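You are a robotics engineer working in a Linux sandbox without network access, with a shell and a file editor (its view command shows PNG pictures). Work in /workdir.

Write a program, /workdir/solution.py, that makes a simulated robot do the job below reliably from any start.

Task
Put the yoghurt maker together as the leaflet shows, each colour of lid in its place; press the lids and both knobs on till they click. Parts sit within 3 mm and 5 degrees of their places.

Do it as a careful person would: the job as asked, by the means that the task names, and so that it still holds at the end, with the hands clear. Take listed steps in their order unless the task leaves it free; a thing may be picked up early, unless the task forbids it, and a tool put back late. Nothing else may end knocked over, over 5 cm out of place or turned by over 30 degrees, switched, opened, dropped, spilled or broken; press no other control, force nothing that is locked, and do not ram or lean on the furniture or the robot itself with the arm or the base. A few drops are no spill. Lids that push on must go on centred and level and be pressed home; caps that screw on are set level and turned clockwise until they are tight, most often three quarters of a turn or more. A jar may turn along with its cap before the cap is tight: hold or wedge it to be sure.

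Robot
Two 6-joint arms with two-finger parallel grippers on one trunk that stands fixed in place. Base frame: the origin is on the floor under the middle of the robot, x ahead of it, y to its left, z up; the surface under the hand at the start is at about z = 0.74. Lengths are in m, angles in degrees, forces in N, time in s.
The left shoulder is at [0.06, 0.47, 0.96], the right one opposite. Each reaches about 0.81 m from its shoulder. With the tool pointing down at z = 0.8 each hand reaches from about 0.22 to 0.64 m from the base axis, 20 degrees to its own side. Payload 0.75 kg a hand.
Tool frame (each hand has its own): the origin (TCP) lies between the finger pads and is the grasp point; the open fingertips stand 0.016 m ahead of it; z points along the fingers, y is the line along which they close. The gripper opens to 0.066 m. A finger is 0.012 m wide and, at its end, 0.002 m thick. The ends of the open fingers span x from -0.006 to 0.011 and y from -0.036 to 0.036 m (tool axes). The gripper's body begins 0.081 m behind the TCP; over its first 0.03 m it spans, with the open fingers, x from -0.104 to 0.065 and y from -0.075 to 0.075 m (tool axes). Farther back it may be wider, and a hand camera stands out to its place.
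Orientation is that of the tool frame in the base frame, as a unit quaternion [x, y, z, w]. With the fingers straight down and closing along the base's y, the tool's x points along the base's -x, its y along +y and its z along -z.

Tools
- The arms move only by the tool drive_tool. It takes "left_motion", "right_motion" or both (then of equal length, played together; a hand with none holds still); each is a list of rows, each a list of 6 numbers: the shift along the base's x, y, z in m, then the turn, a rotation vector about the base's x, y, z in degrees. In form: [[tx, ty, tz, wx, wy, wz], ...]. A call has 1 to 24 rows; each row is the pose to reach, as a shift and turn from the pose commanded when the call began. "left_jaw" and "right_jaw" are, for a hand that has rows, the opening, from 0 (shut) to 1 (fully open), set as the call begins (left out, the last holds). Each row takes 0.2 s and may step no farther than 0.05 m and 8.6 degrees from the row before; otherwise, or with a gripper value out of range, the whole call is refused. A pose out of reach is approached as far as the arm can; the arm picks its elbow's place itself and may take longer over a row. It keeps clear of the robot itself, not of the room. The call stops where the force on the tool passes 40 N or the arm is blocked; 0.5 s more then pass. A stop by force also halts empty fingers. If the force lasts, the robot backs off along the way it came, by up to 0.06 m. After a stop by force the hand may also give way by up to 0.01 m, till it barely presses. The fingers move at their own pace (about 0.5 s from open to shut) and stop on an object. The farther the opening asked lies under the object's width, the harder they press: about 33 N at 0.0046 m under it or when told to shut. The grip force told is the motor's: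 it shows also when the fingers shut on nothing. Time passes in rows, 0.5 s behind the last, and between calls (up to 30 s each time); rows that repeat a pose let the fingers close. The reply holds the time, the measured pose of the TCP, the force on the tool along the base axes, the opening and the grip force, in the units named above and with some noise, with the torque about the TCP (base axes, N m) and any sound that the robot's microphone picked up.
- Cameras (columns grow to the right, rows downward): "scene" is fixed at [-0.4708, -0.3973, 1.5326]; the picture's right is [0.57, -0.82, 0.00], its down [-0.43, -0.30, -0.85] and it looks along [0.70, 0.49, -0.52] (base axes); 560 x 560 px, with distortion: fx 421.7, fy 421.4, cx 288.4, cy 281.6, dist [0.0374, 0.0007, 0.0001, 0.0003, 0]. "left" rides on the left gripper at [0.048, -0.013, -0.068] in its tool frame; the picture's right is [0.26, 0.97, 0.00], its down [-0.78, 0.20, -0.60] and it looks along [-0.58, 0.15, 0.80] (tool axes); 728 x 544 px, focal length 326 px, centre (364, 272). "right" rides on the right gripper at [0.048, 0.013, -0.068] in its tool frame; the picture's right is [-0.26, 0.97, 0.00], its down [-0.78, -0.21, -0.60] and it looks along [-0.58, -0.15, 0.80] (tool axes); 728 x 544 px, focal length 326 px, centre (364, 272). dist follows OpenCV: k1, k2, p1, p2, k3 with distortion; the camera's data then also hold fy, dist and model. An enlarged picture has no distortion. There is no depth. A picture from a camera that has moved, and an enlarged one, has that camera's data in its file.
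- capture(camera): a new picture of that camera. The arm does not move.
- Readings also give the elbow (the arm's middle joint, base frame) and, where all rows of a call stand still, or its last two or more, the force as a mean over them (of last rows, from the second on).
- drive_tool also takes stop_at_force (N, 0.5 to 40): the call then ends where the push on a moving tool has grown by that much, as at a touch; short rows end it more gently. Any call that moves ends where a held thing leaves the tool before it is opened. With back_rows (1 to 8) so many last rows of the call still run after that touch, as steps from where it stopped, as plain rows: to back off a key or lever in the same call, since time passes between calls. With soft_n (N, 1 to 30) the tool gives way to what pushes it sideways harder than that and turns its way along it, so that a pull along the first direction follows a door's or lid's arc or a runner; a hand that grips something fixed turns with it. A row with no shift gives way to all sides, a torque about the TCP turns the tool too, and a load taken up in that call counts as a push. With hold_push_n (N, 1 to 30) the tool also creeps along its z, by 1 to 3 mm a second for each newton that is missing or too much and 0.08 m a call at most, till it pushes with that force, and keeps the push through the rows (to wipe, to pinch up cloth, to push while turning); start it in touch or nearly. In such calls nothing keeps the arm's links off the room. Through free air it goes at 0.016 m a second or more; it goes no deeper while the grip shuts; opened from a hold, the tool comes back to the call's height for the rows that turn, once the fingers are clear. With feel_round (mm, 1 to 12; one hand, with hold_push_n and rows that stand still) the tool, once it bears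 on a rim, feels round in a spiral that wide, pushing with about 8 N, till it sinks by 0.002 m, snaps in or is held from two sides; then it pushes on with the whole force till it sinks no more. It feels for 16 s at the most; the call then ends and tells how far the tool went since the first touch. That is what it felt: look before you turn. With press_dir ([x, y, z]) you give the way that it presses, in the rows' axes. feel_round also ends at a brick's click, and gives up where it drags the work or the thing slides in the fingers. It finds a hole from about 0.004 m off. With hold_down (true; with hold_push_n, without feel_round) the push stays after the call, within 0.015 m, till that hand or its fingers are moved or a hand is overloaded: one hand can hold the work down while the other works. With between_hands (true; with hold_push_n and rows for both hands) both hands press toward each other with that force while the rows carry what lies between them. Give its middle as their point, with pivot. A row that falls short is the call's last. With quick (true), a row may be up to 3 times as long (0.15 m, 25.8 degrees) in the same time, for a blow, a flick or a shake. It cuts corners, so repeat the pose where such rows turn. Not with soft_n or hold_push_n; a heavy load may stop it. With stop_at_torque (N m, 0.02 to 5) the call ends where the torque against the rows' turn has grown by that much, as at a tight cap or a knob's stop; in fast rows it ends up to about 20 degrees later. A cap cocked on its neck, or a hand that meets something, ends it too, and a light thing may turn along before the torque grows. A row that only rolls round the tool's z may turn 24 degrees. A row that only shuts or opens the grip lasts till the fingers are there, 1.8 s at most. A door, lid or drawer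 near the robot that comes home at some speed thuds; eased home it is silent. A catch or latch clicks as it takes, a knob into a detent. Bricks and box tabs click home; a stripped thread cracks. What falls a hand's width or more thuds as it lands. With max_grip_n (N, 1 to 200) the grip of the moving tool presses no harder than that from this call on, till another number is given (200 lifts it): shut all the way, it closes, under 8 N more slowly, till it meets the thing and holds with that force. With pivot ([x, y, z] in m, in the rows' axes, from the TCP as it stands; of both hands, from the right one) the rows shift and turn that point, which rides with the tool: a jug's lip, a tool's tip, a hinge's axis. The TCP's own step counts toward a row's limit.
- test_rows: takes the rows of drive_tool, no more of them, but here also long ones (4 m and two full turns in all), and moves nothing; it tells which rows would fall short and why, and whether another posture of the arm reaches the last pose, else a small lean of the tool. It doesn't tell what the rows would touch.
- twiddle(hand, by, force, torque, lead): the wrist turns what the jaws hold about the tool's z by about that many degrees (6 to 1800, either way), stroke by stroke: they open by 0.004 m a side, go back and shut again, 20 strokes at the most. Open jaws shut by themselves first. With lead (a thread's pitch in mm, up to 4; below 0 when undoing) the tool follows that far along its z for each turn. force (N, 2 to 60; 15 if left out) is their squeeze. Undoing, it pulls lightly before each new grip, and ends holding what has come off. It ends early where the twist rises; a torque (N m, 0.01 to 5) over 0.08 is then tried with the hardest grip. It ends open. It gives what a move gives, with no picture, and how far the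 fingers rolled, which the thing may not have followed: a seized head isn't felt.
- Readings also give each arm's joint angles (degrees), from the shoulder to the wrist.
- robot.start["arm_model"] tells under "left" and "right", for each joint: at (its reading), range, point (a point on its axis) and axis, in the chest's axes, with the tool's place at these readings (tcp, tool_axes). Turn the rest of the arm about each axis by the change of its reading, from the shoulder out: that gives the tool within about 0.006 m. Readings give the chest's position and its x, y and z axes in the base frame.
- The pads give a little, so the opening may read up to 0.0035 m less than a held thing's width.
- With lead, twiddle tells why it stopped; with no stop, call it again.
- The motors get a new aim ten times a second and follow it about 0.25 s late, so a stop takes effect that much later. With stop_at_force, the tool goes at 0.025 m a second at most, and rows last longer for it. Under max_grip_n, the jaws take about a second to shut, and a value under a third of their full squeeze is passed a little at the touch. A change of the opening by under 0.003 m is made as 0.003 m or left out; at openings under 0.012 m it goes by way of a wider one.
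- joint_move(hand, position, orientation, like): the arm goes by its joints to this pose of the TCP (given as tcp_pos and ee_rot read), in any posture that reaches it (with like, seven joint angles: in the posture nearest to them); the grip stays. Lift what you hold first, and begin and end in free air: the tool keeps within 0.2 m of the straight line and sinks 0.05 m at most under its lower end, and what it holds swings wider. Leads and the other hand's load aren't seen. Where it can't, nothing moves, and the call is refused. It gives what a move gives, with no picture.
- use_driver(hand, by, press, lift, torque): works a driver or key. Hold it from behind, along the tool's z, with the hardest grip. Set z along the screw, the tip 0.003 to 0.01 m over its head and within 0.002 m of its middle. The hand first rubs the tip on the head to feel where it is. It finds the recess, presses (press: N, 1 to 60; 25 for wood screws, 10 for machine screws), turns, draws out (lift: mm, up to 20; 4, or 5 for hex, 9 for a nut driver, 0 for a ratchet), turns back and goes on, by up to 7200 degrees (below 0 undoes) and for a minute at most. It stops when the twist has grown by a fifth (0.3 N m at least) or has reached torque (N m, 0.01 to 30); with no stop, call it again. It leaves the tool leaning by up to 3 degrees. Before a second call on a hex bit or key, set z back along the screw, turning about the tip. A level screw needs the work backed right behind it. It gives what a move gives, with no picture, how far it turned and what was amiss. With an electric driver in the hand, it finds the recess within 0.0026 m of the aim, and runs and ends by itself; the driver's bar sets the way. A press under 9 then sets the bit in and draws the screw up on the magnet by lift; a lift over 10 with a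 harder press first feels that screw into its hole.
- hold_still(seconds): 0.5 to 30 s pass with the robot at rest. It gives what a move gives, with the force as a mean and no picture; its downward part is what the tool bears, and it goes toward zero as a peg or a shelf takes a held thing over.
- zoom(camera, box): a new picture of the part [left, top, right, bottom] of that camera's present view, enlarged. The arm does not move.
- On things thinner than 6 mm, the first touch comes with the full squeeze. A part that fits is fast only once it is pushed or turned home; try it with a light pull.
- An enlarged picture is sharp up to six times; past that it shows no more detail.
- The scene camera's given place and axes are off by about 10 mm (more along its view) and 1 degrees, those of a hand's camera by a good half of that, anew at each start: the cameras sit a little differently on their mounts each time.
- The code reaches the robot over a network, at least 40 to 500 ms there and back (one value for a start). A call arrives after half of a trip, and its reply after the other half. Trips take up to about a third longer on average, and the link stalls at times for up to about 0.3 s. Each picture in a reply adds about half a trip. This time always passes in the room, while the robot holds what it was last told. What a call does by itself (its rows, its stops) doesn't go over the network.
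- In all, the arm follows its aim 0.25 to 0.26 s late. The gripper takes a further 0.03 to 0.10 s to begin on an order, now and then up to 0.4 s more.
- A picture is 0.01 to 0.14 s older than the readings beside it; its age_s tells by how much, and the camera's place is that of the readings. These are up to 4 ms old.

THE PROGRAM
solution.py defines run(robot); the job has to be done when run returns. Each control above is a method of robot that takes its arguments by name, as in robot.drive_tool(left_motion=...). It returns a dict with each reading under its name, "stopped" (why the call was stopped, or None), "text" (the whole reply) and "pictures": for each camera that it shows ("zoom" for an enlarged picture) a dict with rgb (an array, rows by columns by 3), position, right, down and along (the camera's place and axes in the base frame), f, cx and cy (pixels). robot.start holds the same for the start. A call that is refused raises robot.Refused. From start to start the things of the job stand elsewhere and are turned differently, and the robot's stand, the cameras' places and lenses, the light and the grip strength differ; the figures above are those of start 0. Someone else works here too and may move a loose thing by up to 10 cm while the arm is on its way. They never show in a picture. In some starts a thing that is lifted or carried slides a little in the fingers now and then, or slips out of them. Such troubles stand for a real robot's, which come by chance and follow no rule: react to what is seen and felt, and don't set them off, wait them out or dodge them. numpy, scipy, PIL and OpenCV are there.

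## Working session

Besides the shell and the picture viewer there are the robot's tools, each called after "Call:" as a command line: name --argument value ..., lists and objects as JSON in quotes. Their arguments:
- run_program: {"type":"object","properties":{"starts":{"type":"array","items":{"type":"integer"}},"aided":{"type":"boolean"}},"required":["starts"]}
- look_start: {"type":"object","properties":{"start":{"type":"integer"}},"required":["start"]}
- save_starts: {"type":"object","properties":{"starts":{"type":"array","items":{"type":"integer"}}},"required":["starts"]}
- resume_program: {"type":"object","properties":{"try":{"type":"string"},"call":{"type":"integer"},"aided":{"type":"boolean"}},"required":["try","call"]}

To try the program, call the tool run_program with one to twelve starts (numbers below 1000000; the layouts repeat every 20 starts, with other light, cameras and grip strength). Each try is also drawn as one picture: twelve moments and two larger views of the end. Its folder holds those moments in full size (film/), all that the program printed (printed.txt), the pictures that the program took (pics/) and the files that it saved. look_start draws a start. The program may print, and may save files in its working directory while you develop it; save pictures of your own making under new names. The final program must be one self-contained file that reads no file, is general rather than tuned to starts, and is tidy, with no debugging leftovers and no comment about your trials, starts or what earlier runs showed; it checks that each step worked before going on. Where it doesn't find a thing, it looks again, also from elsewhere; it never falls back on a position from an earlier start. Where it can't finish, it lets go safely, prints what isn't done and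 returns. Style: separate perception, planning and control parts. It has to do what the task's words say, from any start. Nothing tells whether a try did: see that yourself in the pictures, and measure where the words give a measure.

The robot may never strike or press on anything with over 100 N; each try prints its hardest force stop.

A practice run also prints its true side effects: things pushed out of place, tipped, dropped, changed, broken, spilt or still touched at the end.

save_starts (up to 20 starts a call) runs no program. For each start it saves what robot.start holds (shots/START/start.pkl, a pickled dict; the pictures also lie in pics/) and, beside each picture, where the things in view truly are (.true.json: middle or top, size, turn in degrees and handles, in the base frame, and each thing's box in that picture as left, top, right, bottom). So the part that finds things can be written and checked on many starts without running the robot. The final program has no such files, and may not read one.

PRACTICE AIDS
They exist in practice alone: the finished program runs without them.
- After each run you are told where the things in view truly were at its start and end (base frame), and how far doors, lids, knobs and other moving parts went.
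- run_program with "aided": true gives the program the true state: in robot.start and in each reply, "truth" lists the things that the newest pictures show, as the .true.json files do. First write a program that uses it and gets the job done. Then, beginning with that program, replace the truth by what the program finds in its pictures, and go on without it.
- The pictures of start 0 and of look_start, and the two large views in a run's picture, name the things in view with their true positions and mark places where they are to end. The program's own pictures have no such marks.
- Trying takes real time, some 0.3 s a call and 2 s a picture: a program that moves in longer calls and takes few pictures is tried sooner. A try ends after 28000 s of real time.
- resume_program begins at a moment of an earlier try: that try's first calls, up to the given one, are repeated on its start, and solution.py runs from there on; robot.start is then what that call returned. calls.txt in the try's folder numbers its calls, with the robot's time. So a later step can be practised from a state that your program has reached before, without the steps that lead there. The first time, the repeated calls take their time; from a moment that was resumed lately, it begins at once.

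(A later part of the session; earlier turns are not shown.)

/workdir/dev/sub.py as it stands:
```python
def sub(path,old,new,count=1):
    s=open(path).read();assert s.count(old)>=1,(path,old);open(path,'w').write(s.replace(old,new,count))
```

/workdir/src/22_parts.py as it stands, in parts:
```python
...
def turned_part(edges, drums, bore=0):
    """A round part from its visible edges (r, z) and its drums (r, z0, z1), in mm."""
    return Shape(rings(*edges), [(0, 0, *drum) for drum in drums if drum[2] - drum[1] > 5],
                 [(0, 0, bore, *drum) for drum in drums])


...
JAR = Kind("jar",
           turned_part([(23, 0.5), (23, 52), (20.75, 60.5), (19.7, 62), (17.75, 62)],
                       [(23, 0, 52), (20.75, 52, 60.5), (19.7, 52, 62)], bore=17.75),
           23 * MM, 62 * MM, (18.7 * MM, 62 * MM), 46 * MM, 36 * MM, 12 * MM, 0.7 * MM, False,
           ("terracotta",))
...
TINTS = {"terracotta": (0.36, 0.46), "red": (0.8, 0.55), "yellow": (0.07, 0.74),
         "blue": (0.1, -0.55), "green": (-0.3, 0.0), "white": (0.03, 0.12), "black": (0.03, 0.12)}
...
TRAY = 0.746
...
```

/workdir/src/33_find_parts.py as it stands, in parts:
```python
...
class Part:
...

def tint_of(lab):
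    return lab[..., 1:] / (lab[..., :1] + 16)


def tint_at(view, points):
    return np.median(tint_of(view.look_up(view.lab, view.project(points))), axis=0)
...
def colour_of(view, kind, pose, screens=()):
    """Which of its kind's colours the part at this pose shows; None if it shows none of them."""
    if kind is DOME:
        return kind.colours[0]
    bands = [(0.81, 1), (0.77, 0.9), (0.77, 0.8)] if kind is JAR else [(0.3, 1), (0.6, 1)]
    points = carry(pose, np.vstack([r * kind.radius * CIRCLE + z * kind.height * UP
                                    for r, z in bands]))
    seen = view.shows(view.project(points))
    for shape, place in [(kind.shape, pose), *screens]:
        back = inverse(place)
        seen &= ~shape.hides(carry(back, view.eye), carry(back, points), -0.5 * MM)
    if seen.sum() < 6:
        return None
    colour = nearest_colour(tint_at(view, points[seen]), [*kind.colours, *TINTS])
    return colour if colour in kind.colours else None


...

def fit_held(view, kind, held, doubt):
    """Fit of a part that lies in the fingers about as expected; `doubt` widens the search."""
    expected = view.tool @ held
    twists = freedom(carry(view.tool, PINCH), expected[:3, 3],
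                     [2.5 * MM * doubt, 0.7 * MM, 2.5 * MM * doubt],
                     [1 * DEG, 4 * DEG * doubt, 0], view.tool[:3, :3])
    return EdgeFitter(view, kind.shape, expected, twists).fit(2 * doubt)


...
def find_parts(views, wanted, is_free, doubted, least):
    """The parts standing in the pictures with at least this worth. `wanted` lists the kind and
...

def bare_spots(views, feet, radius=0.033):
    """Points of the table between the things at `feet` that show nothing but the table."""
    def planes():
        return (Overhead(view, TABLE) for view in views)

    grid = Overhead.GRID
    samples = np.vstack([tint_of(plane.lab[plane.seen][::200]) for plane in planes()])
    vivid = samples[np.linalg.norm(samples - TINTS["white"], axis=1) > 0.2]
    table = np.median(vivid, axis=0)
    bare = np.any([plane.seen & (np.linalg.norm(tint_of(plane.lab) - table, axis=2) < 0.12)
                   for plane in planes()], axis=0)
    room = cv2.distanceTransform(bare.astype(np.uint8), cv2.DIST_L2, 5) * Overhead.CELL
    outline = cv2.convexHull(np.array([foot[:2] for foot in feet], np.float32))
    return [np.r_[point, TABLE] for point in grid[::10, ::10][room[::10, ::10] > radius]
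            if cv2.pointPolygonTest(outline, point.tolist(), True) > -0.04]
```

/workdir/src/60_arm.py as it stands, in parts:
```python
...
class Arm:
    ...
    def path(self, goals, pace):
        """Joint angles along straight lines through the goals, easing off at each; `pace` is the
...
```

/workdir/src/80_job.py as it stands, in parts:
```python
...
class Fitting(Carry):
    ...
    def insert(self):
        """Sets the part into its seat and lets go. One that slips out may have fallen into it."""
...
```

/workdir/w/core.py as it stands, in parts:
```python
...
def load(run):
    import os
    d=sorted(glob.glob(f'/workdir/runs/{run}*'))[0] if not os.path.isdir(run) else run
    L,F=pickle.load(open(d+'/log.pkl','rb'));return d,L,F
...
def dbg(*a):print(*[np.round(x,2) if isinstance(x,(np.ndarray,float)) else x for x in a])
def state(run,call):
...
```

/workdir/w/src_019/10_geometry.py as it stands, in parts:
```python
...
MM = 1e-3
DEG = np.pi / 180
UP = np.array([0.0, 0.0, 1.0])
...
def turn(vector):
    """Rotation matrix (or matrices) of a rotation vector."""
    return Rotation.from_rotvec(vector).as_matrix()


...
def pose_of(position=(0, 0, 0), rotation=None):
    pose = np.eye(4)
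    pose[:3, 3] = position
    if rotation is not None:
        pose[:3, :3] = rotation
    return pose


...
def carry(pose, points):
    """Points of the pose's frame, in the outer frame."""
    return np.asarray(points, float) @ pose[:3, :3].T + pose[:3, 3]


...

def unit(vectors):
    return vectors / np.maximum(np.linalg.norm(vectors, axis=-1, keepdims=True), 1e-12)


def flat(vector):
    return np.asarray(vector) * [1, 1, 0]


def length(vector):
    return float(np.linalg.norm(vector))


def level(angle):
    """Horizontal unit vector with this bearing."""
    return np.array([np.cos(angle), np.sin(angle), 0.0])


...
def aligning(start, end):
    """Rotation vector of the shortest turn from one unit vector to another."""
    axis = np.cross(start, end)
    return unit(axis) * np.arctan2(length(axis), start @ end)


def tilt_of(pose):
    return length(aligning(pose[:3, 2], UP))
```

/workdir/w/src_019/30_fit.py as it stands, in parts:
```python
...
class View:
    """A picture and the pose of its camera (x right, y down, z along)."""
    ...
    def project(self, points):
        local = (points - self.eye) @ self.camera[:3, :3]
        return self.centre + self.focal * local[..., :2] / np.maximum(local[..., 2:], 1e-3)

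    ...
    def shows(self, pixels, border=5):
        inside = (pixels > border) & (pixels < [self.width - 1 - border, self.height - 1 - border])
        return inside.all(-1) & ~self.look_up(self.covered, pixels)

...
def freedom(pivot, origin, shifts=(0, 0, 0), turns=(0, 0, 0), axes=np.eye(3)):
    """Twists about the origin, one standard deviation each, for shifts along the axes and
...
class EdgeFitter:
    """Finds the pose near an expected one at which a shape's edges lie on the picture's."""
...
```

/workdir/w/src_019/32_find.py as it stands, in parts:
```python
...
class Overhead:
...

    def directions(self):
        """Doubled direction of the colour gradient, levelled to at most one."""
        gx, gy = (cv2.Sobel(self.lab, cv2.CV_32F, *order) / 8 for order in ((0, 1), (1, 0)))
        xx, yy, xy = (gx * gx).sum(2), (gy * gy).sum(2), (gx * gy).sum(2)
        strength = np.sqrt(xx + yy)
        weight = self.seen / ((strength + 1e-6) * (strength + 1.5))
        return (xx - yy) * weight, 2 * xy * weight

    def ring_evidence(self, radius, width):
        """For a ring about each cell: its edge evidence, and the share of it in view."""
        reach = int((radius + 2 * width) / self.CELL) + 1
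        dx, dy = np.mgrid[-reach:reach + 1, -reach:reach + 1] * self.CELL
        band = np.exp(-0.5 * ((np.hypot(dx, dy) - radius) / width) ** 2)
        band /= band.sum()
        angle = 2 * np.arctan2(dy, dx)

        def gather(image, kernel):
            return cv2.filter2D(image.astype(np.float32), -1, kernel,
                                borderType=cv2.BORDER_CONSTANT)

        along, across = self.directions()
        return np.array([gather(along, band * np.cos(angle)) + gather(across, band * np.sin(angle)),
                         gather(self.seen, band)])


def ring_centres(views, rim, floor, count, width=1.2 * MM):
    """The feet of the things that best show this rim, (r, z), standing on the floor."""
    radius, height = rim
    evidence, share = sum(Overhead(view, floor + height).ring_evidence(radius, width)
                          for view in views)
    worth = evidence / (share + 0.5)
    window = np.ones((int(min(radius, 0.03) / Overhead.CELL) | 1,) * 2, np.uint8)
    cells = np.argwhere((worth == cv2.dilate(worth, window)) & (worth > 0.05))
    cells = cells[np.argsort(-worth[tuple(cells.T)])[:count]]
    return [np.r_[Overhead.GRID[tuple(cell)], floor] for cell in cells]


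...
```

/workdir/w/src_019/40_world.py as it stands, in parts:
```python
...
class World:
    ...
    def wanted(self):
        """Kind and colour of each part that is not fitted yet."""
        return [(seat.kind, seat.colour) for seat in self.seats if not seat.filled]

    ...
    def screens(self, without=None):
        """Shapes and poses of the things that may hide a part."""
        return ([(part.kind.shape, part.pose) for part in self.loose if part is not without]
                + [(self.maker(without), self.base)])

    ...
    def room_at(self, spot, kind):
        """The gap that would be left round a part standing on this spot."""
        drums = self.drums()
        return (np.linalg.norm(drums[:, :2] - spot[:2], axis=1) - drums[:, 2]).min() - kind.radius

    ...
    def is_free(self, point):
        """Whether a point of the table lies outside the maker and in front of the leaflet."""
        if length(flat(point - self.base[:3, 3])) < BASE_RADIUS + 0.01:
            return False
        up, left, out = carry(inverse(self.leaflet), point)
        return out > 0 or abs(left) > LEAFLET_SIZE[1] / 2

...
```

View /workdir/w/a.png

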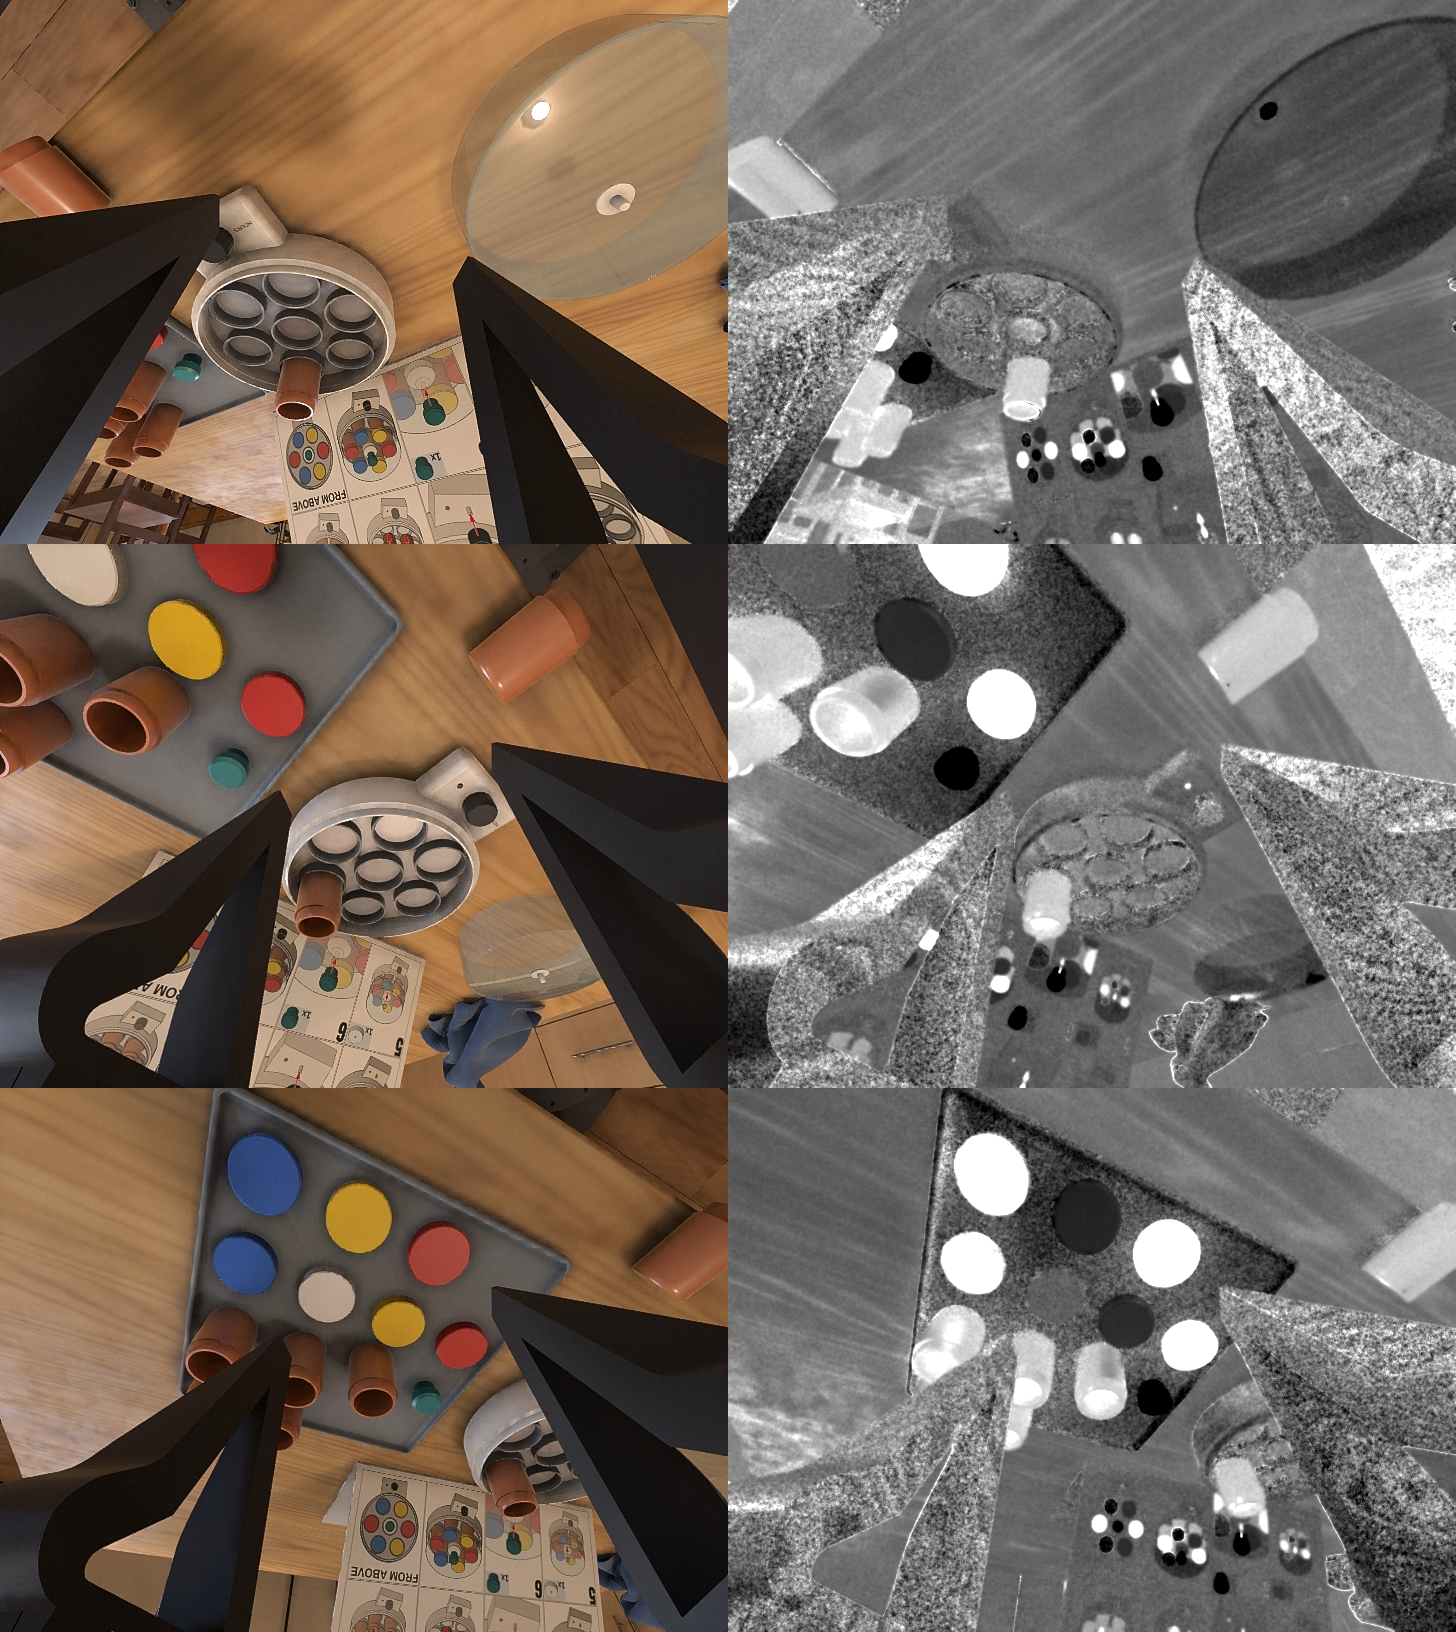

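```bash
cd /workdir && cat > /tmp/e.py <<'E'
import sys;sys.path.insert(0,'dev')
from sub import sub
f='src/10_geometry.py'
sub(f,'''def unit(vectors):''','''def lying(foot, heading):
    """The pose whose z axis points along the heading and whose x axis points down."""
    return pose_of(foot, turn(heading * UP) @ turn([0, 90 * DEG, 0]))


def unit(vectors):''')
sub(f,'''    return length(aligning(pose[:3, 2], UP))
''','''    return length(aligning(pose[:3, 2], UP))


def is_upright(pose):
    return tilt_of(pose) < 45 * DEG
''')
f='src/22_parts.py'
sub(f,'''(19.7, 52, 62)], bore=17.75),''','''(19.7, 52, 62)], bore=17.75)
           + turned_part([], [(23, 0, 4)]),''')
f='src/32_find.py'
sub(f,'''    def ring_evidence(self, radius, width):
        """For a ring about each cell: its edge evidence, and the share of it in view."""
        reach = int((radius + 2 * width) / self.CELL) + 1
        dx, dy = np.mgrid[-reach:reach + 1, -reach:reach + 1] * self.CELL
        band = np.exp(-0.5 * ((np.hypot(dx, dy) - radius) / width) ** 2)
        band /= band.sum()
        angle = 2 * np.arctan2(dy, dx)

        def gather(image, kernel):
            return cv2.filter2D(image.astype(np.float32), -1, kernel,
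                                borderType=cv2.BORDER_CONSTANT)

        along, across = self.directions()
        return np.array([gather(along, band * np.cos(angle)) + gather(across, band * np.sin(angle)),
                         gather(self.seen, band)])


def ring_centres(views, rim, floor, count, width=1.2 * MM):
    """The feet of the things that best show this rim, (r, z), standing on the floor."""
    radius, height = rim
    evidence, share = sum(Overhead(view, floor + height).ring_evidence(radius, width)
                          for view in views)
    worth = evidence / (share + 0.5)
    window = np.ones((int(min(radius, 0.03) / Overhead.CELL) | 1,) * 2, np.uint8)
    cells = np.argwhere((worth == cv2.dilate(worth, window)) & (worth > 0.05))
    cells = cells[np.argsort(-worth[tuple(cells.T)])[:count]]
    return [np.r_[Overhead.GRID[tuple(cell)], floor] for cell in cells]
''','''    def likeness(self, colour):
        """From 0 to 1, how much each cell has this colour."""
        apart = np.linalg.norm(tint_of(self.lab) - TINTS[colour], axis=2)
        return self.seen * np.exp(-(apart / 0.15) ** 2)


def tint_of(lab):
    return lab[..., 1:] / (lab[..., :1] + 16)


def cell_offsets(reach):
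    """The x and y of the cells within this reach of a middle one."""
    cells = int(reach / Overhead.CELL) + 1
    return np.mgrid[-cells:cells + 1, -cells:cells + 1] * Overhead.CELL


def gather(image, kernel):
    return cv2.filter2D(image.astype(np.float32), -1, kernel, borderType=cv2.BORDER_CONSTANT)


def outline_worth(edges, band, normals):
    """For each cell, the evidence for edges with these normals in the band about it; `edges` is
    the sum of Overhead.edges over the pictures."""
    along, across, seen = edges
    band = band / band.sum()
    return ((gather(along, band * np.cos(2 * normals)) + gather(across, band * np.sin(2 * normals)))
            / (gather(seen, band) + 0.5))


def peak_cells(worth, apart, count):
    window = np.ones((int(apart / Overhead.CELL) | 1,) * 2, np.uint8)
    cells = np.argwhere((worth == cv2.dilate(worth, window)) & (worth > 0.05))
    return map(tuple, cells[np.argsort(-worth[tuple(cells.T)])[:count]])


def ring_centres(views, rim, floor, count, width=1.2 * MM):
    """The feet of the things that best show this rim, (r, z), standing on the floor."""
    radius, height = rim
    dx, dy = cell_offsets(radius + 2 * width)
    worth = outline_worth(sum(Overhead(view, floor + height).edges() for view in views),
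                          np.exp(-0.5 * ((np.hypot(dx, dy) - radius) / width) ** 2),
                          np.arctan2(dy, dx))
    return [np.r_[Overhead.GRID[cell], floor]
            for cell in peak_cells(worth, min(radius, 0.03), count)]


def bar_middles(views, kind, floor, count):
    """Middles and headings of the bars that are most like a part of this kind on its side."""
    height, edges, likeness = floor + kind.radius, 0, 0
    for plane in (Overhead(view, height) for view in views):
        edges, likeness = edges + plane.edges(), likeness + plane.likeness(kind.colours[0])
    dx, dy = cell_offsets(kind.height)
    headings, worths = np.arange(0, 180, 15) * DEG, []
    for heading in headings:
        along, across = np.abs(np.tensordot(turn(-heading * UP)[:2, :2], [dx, dy], 1))
        beside = along < 0.45 * kind.height
        sides = beside * np.exp(-0.5 * ((across - 1.08 * kind.radius) / (2.5 * MM)) ** 2)
        body = beside * (across < kind.radius) / (beside * (across < kind.radius)).sum()
        colour = gather(likeness, body) / (gather(edges[2], body) + 0.5)
        worths.append(outline_worth(edges, sides, heading + 90 * DEG) * colour * 3)
    return [(np.r_[Overhead.GRID[cell], height], headings[np.argmax([w[cell] for w in worths])])
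            for cell in peak_cells(np.max(worths, axis=0), 2 * kind.radius, count)]
''')
sub(f,'''    def directions(self):
        """Doubled direction of the colour gradient, levelled to at most one."""''','''    def edges(self):
        """Doubled direction of the colour gradient, levelled to at most one; and what is seen."""''')
sub(f,'''        return (xx - yy) * weight, 2 * xy * weight
''','''        return np.array([(xx - yy) * weight, 2 * xy * weight, self.seen])
''')
f='src/33_find_parts.py'
sub(f,'''def tint_of(lab):
    return lab[..., 1:] / (lab[..., :1] + 16)


''','')
sub(f,'''    bands = [(0.81, 1), (0.77, 0.9), (0.77, 0.8)] if kind is JAR else [(0.3, 1), (0.6, 1)]
''','''    bands = [(0.3, 1), (0.6, 1)]
    if kind is JAR:     # its glaze looks grey where it is seen at a slant
        bands = [(0.81, 1), (0.77, 0.9), (0.77, 0.8)] if is_upright(pose) else [(1, 0.3), (1, 0.6)]
''')
sub(f,'''def fit_held(''','''def fit_lying(view, kind, expected, doubt, screens=(), tries=2):
    """Fit of a part that lies on its side within about `doubt` of this pose."""
    twists = freedom(carry(expected, kind.height / 2 * UP), expected[:3, 3], [3.5 * MM, doubt, doubt],
                     [7 * DEG, 4 * DEG, 0], expected[:3, :3])
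    return EdgeFitter(view, kind.shape, expected, twists, screens, spacing=4).fit(tries)


def fit_held(''')
sub(f,'''def bare_spots(''','''def find_fallen(views, kind, is_free, screens, least):
    """The parts of this kind that lie on their sides, the surest first."""
    candidates = []
    bars = [bar for bar in bar_middles(views, kind, TRAY - 2 * MM, 20) if is_free(bar[0])]
    for middle, heading in bars[:4]:
        seeing = [view for view in views if view.shows(view.project(middle), border=10)]
        seeing = sorted(seeing, key=lambda view: length(view.eye - middle))[:6]
        poses = [lying(middle - kind.height / 2 * level(way), way)
                 for way in (heading, heading + np.pi)]
        ways = [[fit_lying(view, kind, pose, 4 * MM, screens) for view in seeing] for pose in poses]
        dbg('bar',middle/MM,heading/DEG,[[(round(f.support,2),f.matched) for f in w] for w in ways])
        fits = max(ways, key=lambda fits: sum(fit.support * fit.matched for fit in fits))
        candidates += sorted(((fit.support * fit.matched / (fit.matched + 20), fit.pose)
                              for view, fit in zip(seeing, fits)
                              if colour_of(view, kind, fit.pose, screens)), key=lambda c: -c[0])[:1]
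    return [Part(kind, pose, kind.colours[0])
            for worth, pose in sorted(candidates, key=lambda c: -c[0]) if worth > least]


def bare_spots(''')
E
python3 /tmp/e.py; cat > w/ly3.py <<'E'
from core import *
import time
V=pickle.load(open('w/lying13.pkl','rb'))
def mk(x):
    v=View(x[1],x[2]);v.covered=x[3];return v
for call,sel in((231,V[1:11]),(231,V[11:21]),(231,V[1:31]),(483,V[32:42]),(483,V[32:62])):
    W=state('019_start13',call).world;views=[mk(x) for x in sel];t=time.time()
    W.loose=find_parts(views,W.wanted(),W.is_free,[],.45) if 0 else [p for p in W.loose if call==231 or p.kind is not JAR]
    free=lambda p:W.is_free(p) and W.room_at(p,JAR)>-15*MM or all(length(flat(p-q.foot))>.035 for q in W.loose if q.kind is JAR) and W.is_free(p)
    for p in find_fallen(views,JAR,free,W.screens(),.4):print('   FOUND',carry(p.pose,31*MM*UP)/MM,p.pose[:3,2])
    print(time.time()-t)
E
python3 w/ly3.py 2>&1 | cut -c1-260
```

```text
bar [240.5 -41.  767. ] 0.0 [[(0.61, 75), (0.53, 16), (0.66, 49)], [(0.81, 70), (0.89, 33), (0.85, 33)]]
bar [197. 103. 767.] 90.0 [[(0.34, 15)], [(0.21, 21)]]
bar [ 195.5 -123.5  767. ] 90.0 [[(0.41, 19)], [(0.21, 16)]]
bar [561.5 652.  767. ] 0.0 [[(0.38, 22), (0.25, 7)], [(0.36, 32), (0.17, 7)]]
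   FOUND [240.09 -39.35 763.24] [-0.99  0.11  0.01]
3.9116640090942383
bar [240.5 -38.  767. ] 165.0 [[(0.79, 65)], [(0.46, 51)]]
bar [294.5  31.  767. ] 90.0 [[(0.22, 33), (0.24, 19)], [(0.29, 28), (0.2, 24)]]
bar [461.  644.5 767. ] 0.0 [[(0.49, 20)], [(0.43, 31)]]
bar [338. 361. 767.] 75.0 [[(0.14, 11), (0.32, 19), (0.27, 9)], [(0.23, 12), (0.15, 19), (0.28, 23)]]
   FOUND [241.31 -38.97 764.78] [-0.99  0.12  0.  ]
3.7233798503875732
bar [237.5 -39.5 767. ] 165.0 [[(0.8, 65), (0.88, 67), (0.79, 68), (0.83, 35), (0.89, 34)], [(0.49, 55), (0.71, 57), (0.61, 74), (0.73, 22), (0.59, 44)]]
bar [197.  97. 767.] 90.0 [[(0.36, 20), (0.18, 22), (0.64, 16), (0.28, 14)], [(0.35, 22), (0.24, 18), (0.19, 13), (0.18, 21)]]
bar [194.   26.5 767. ] 90.0 [[(0.31, 25), (0.21, 23), (0.38, 36)], [(0.27, 34), (0.38, 18), (0.5, 14)]]
bar [294.5  55.  767. ] 90.0 [[(0.18, 27), (0.25, 20), (0.23, 22), (0.19, 21), (0.31, 22), (0.25, 28)], [(0.23, 23), (0.22, 33), (0.38, 14), (0.31, 23), (0.23, 28), (0.38, 20)]]
   FOUND [239.84 -38.78 762.26] [-0.99  0.13 -0.01]
8.636794567108154
Traceback (most recent call last):
  File "/workdir/w/ly3.py", line 7, in <module>
    W=state('019_start13',call).world;views=[mk(x) for x in sel];t=time.time()
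      ~~~~~^^^^^^^^^^^^^^^^^^^^
  File "/workdir/w/core.py", line 35, in state
    return U(open(glob.glob(f'/workdir/runs/{run}*')[0]+f'/state_{call}.pkl','rb')).load()
             ~~~~^^^^^^^^^^^^^^^^^^^^^^^^^^^^^^^^^^^^^^^^^^^^^^^^^^^^^^^^^^^^^^^^^
FileNotFoundError: [Errno 2] No such file or directory: '/workdir/runs/019_start13/state_483.pkl'
```

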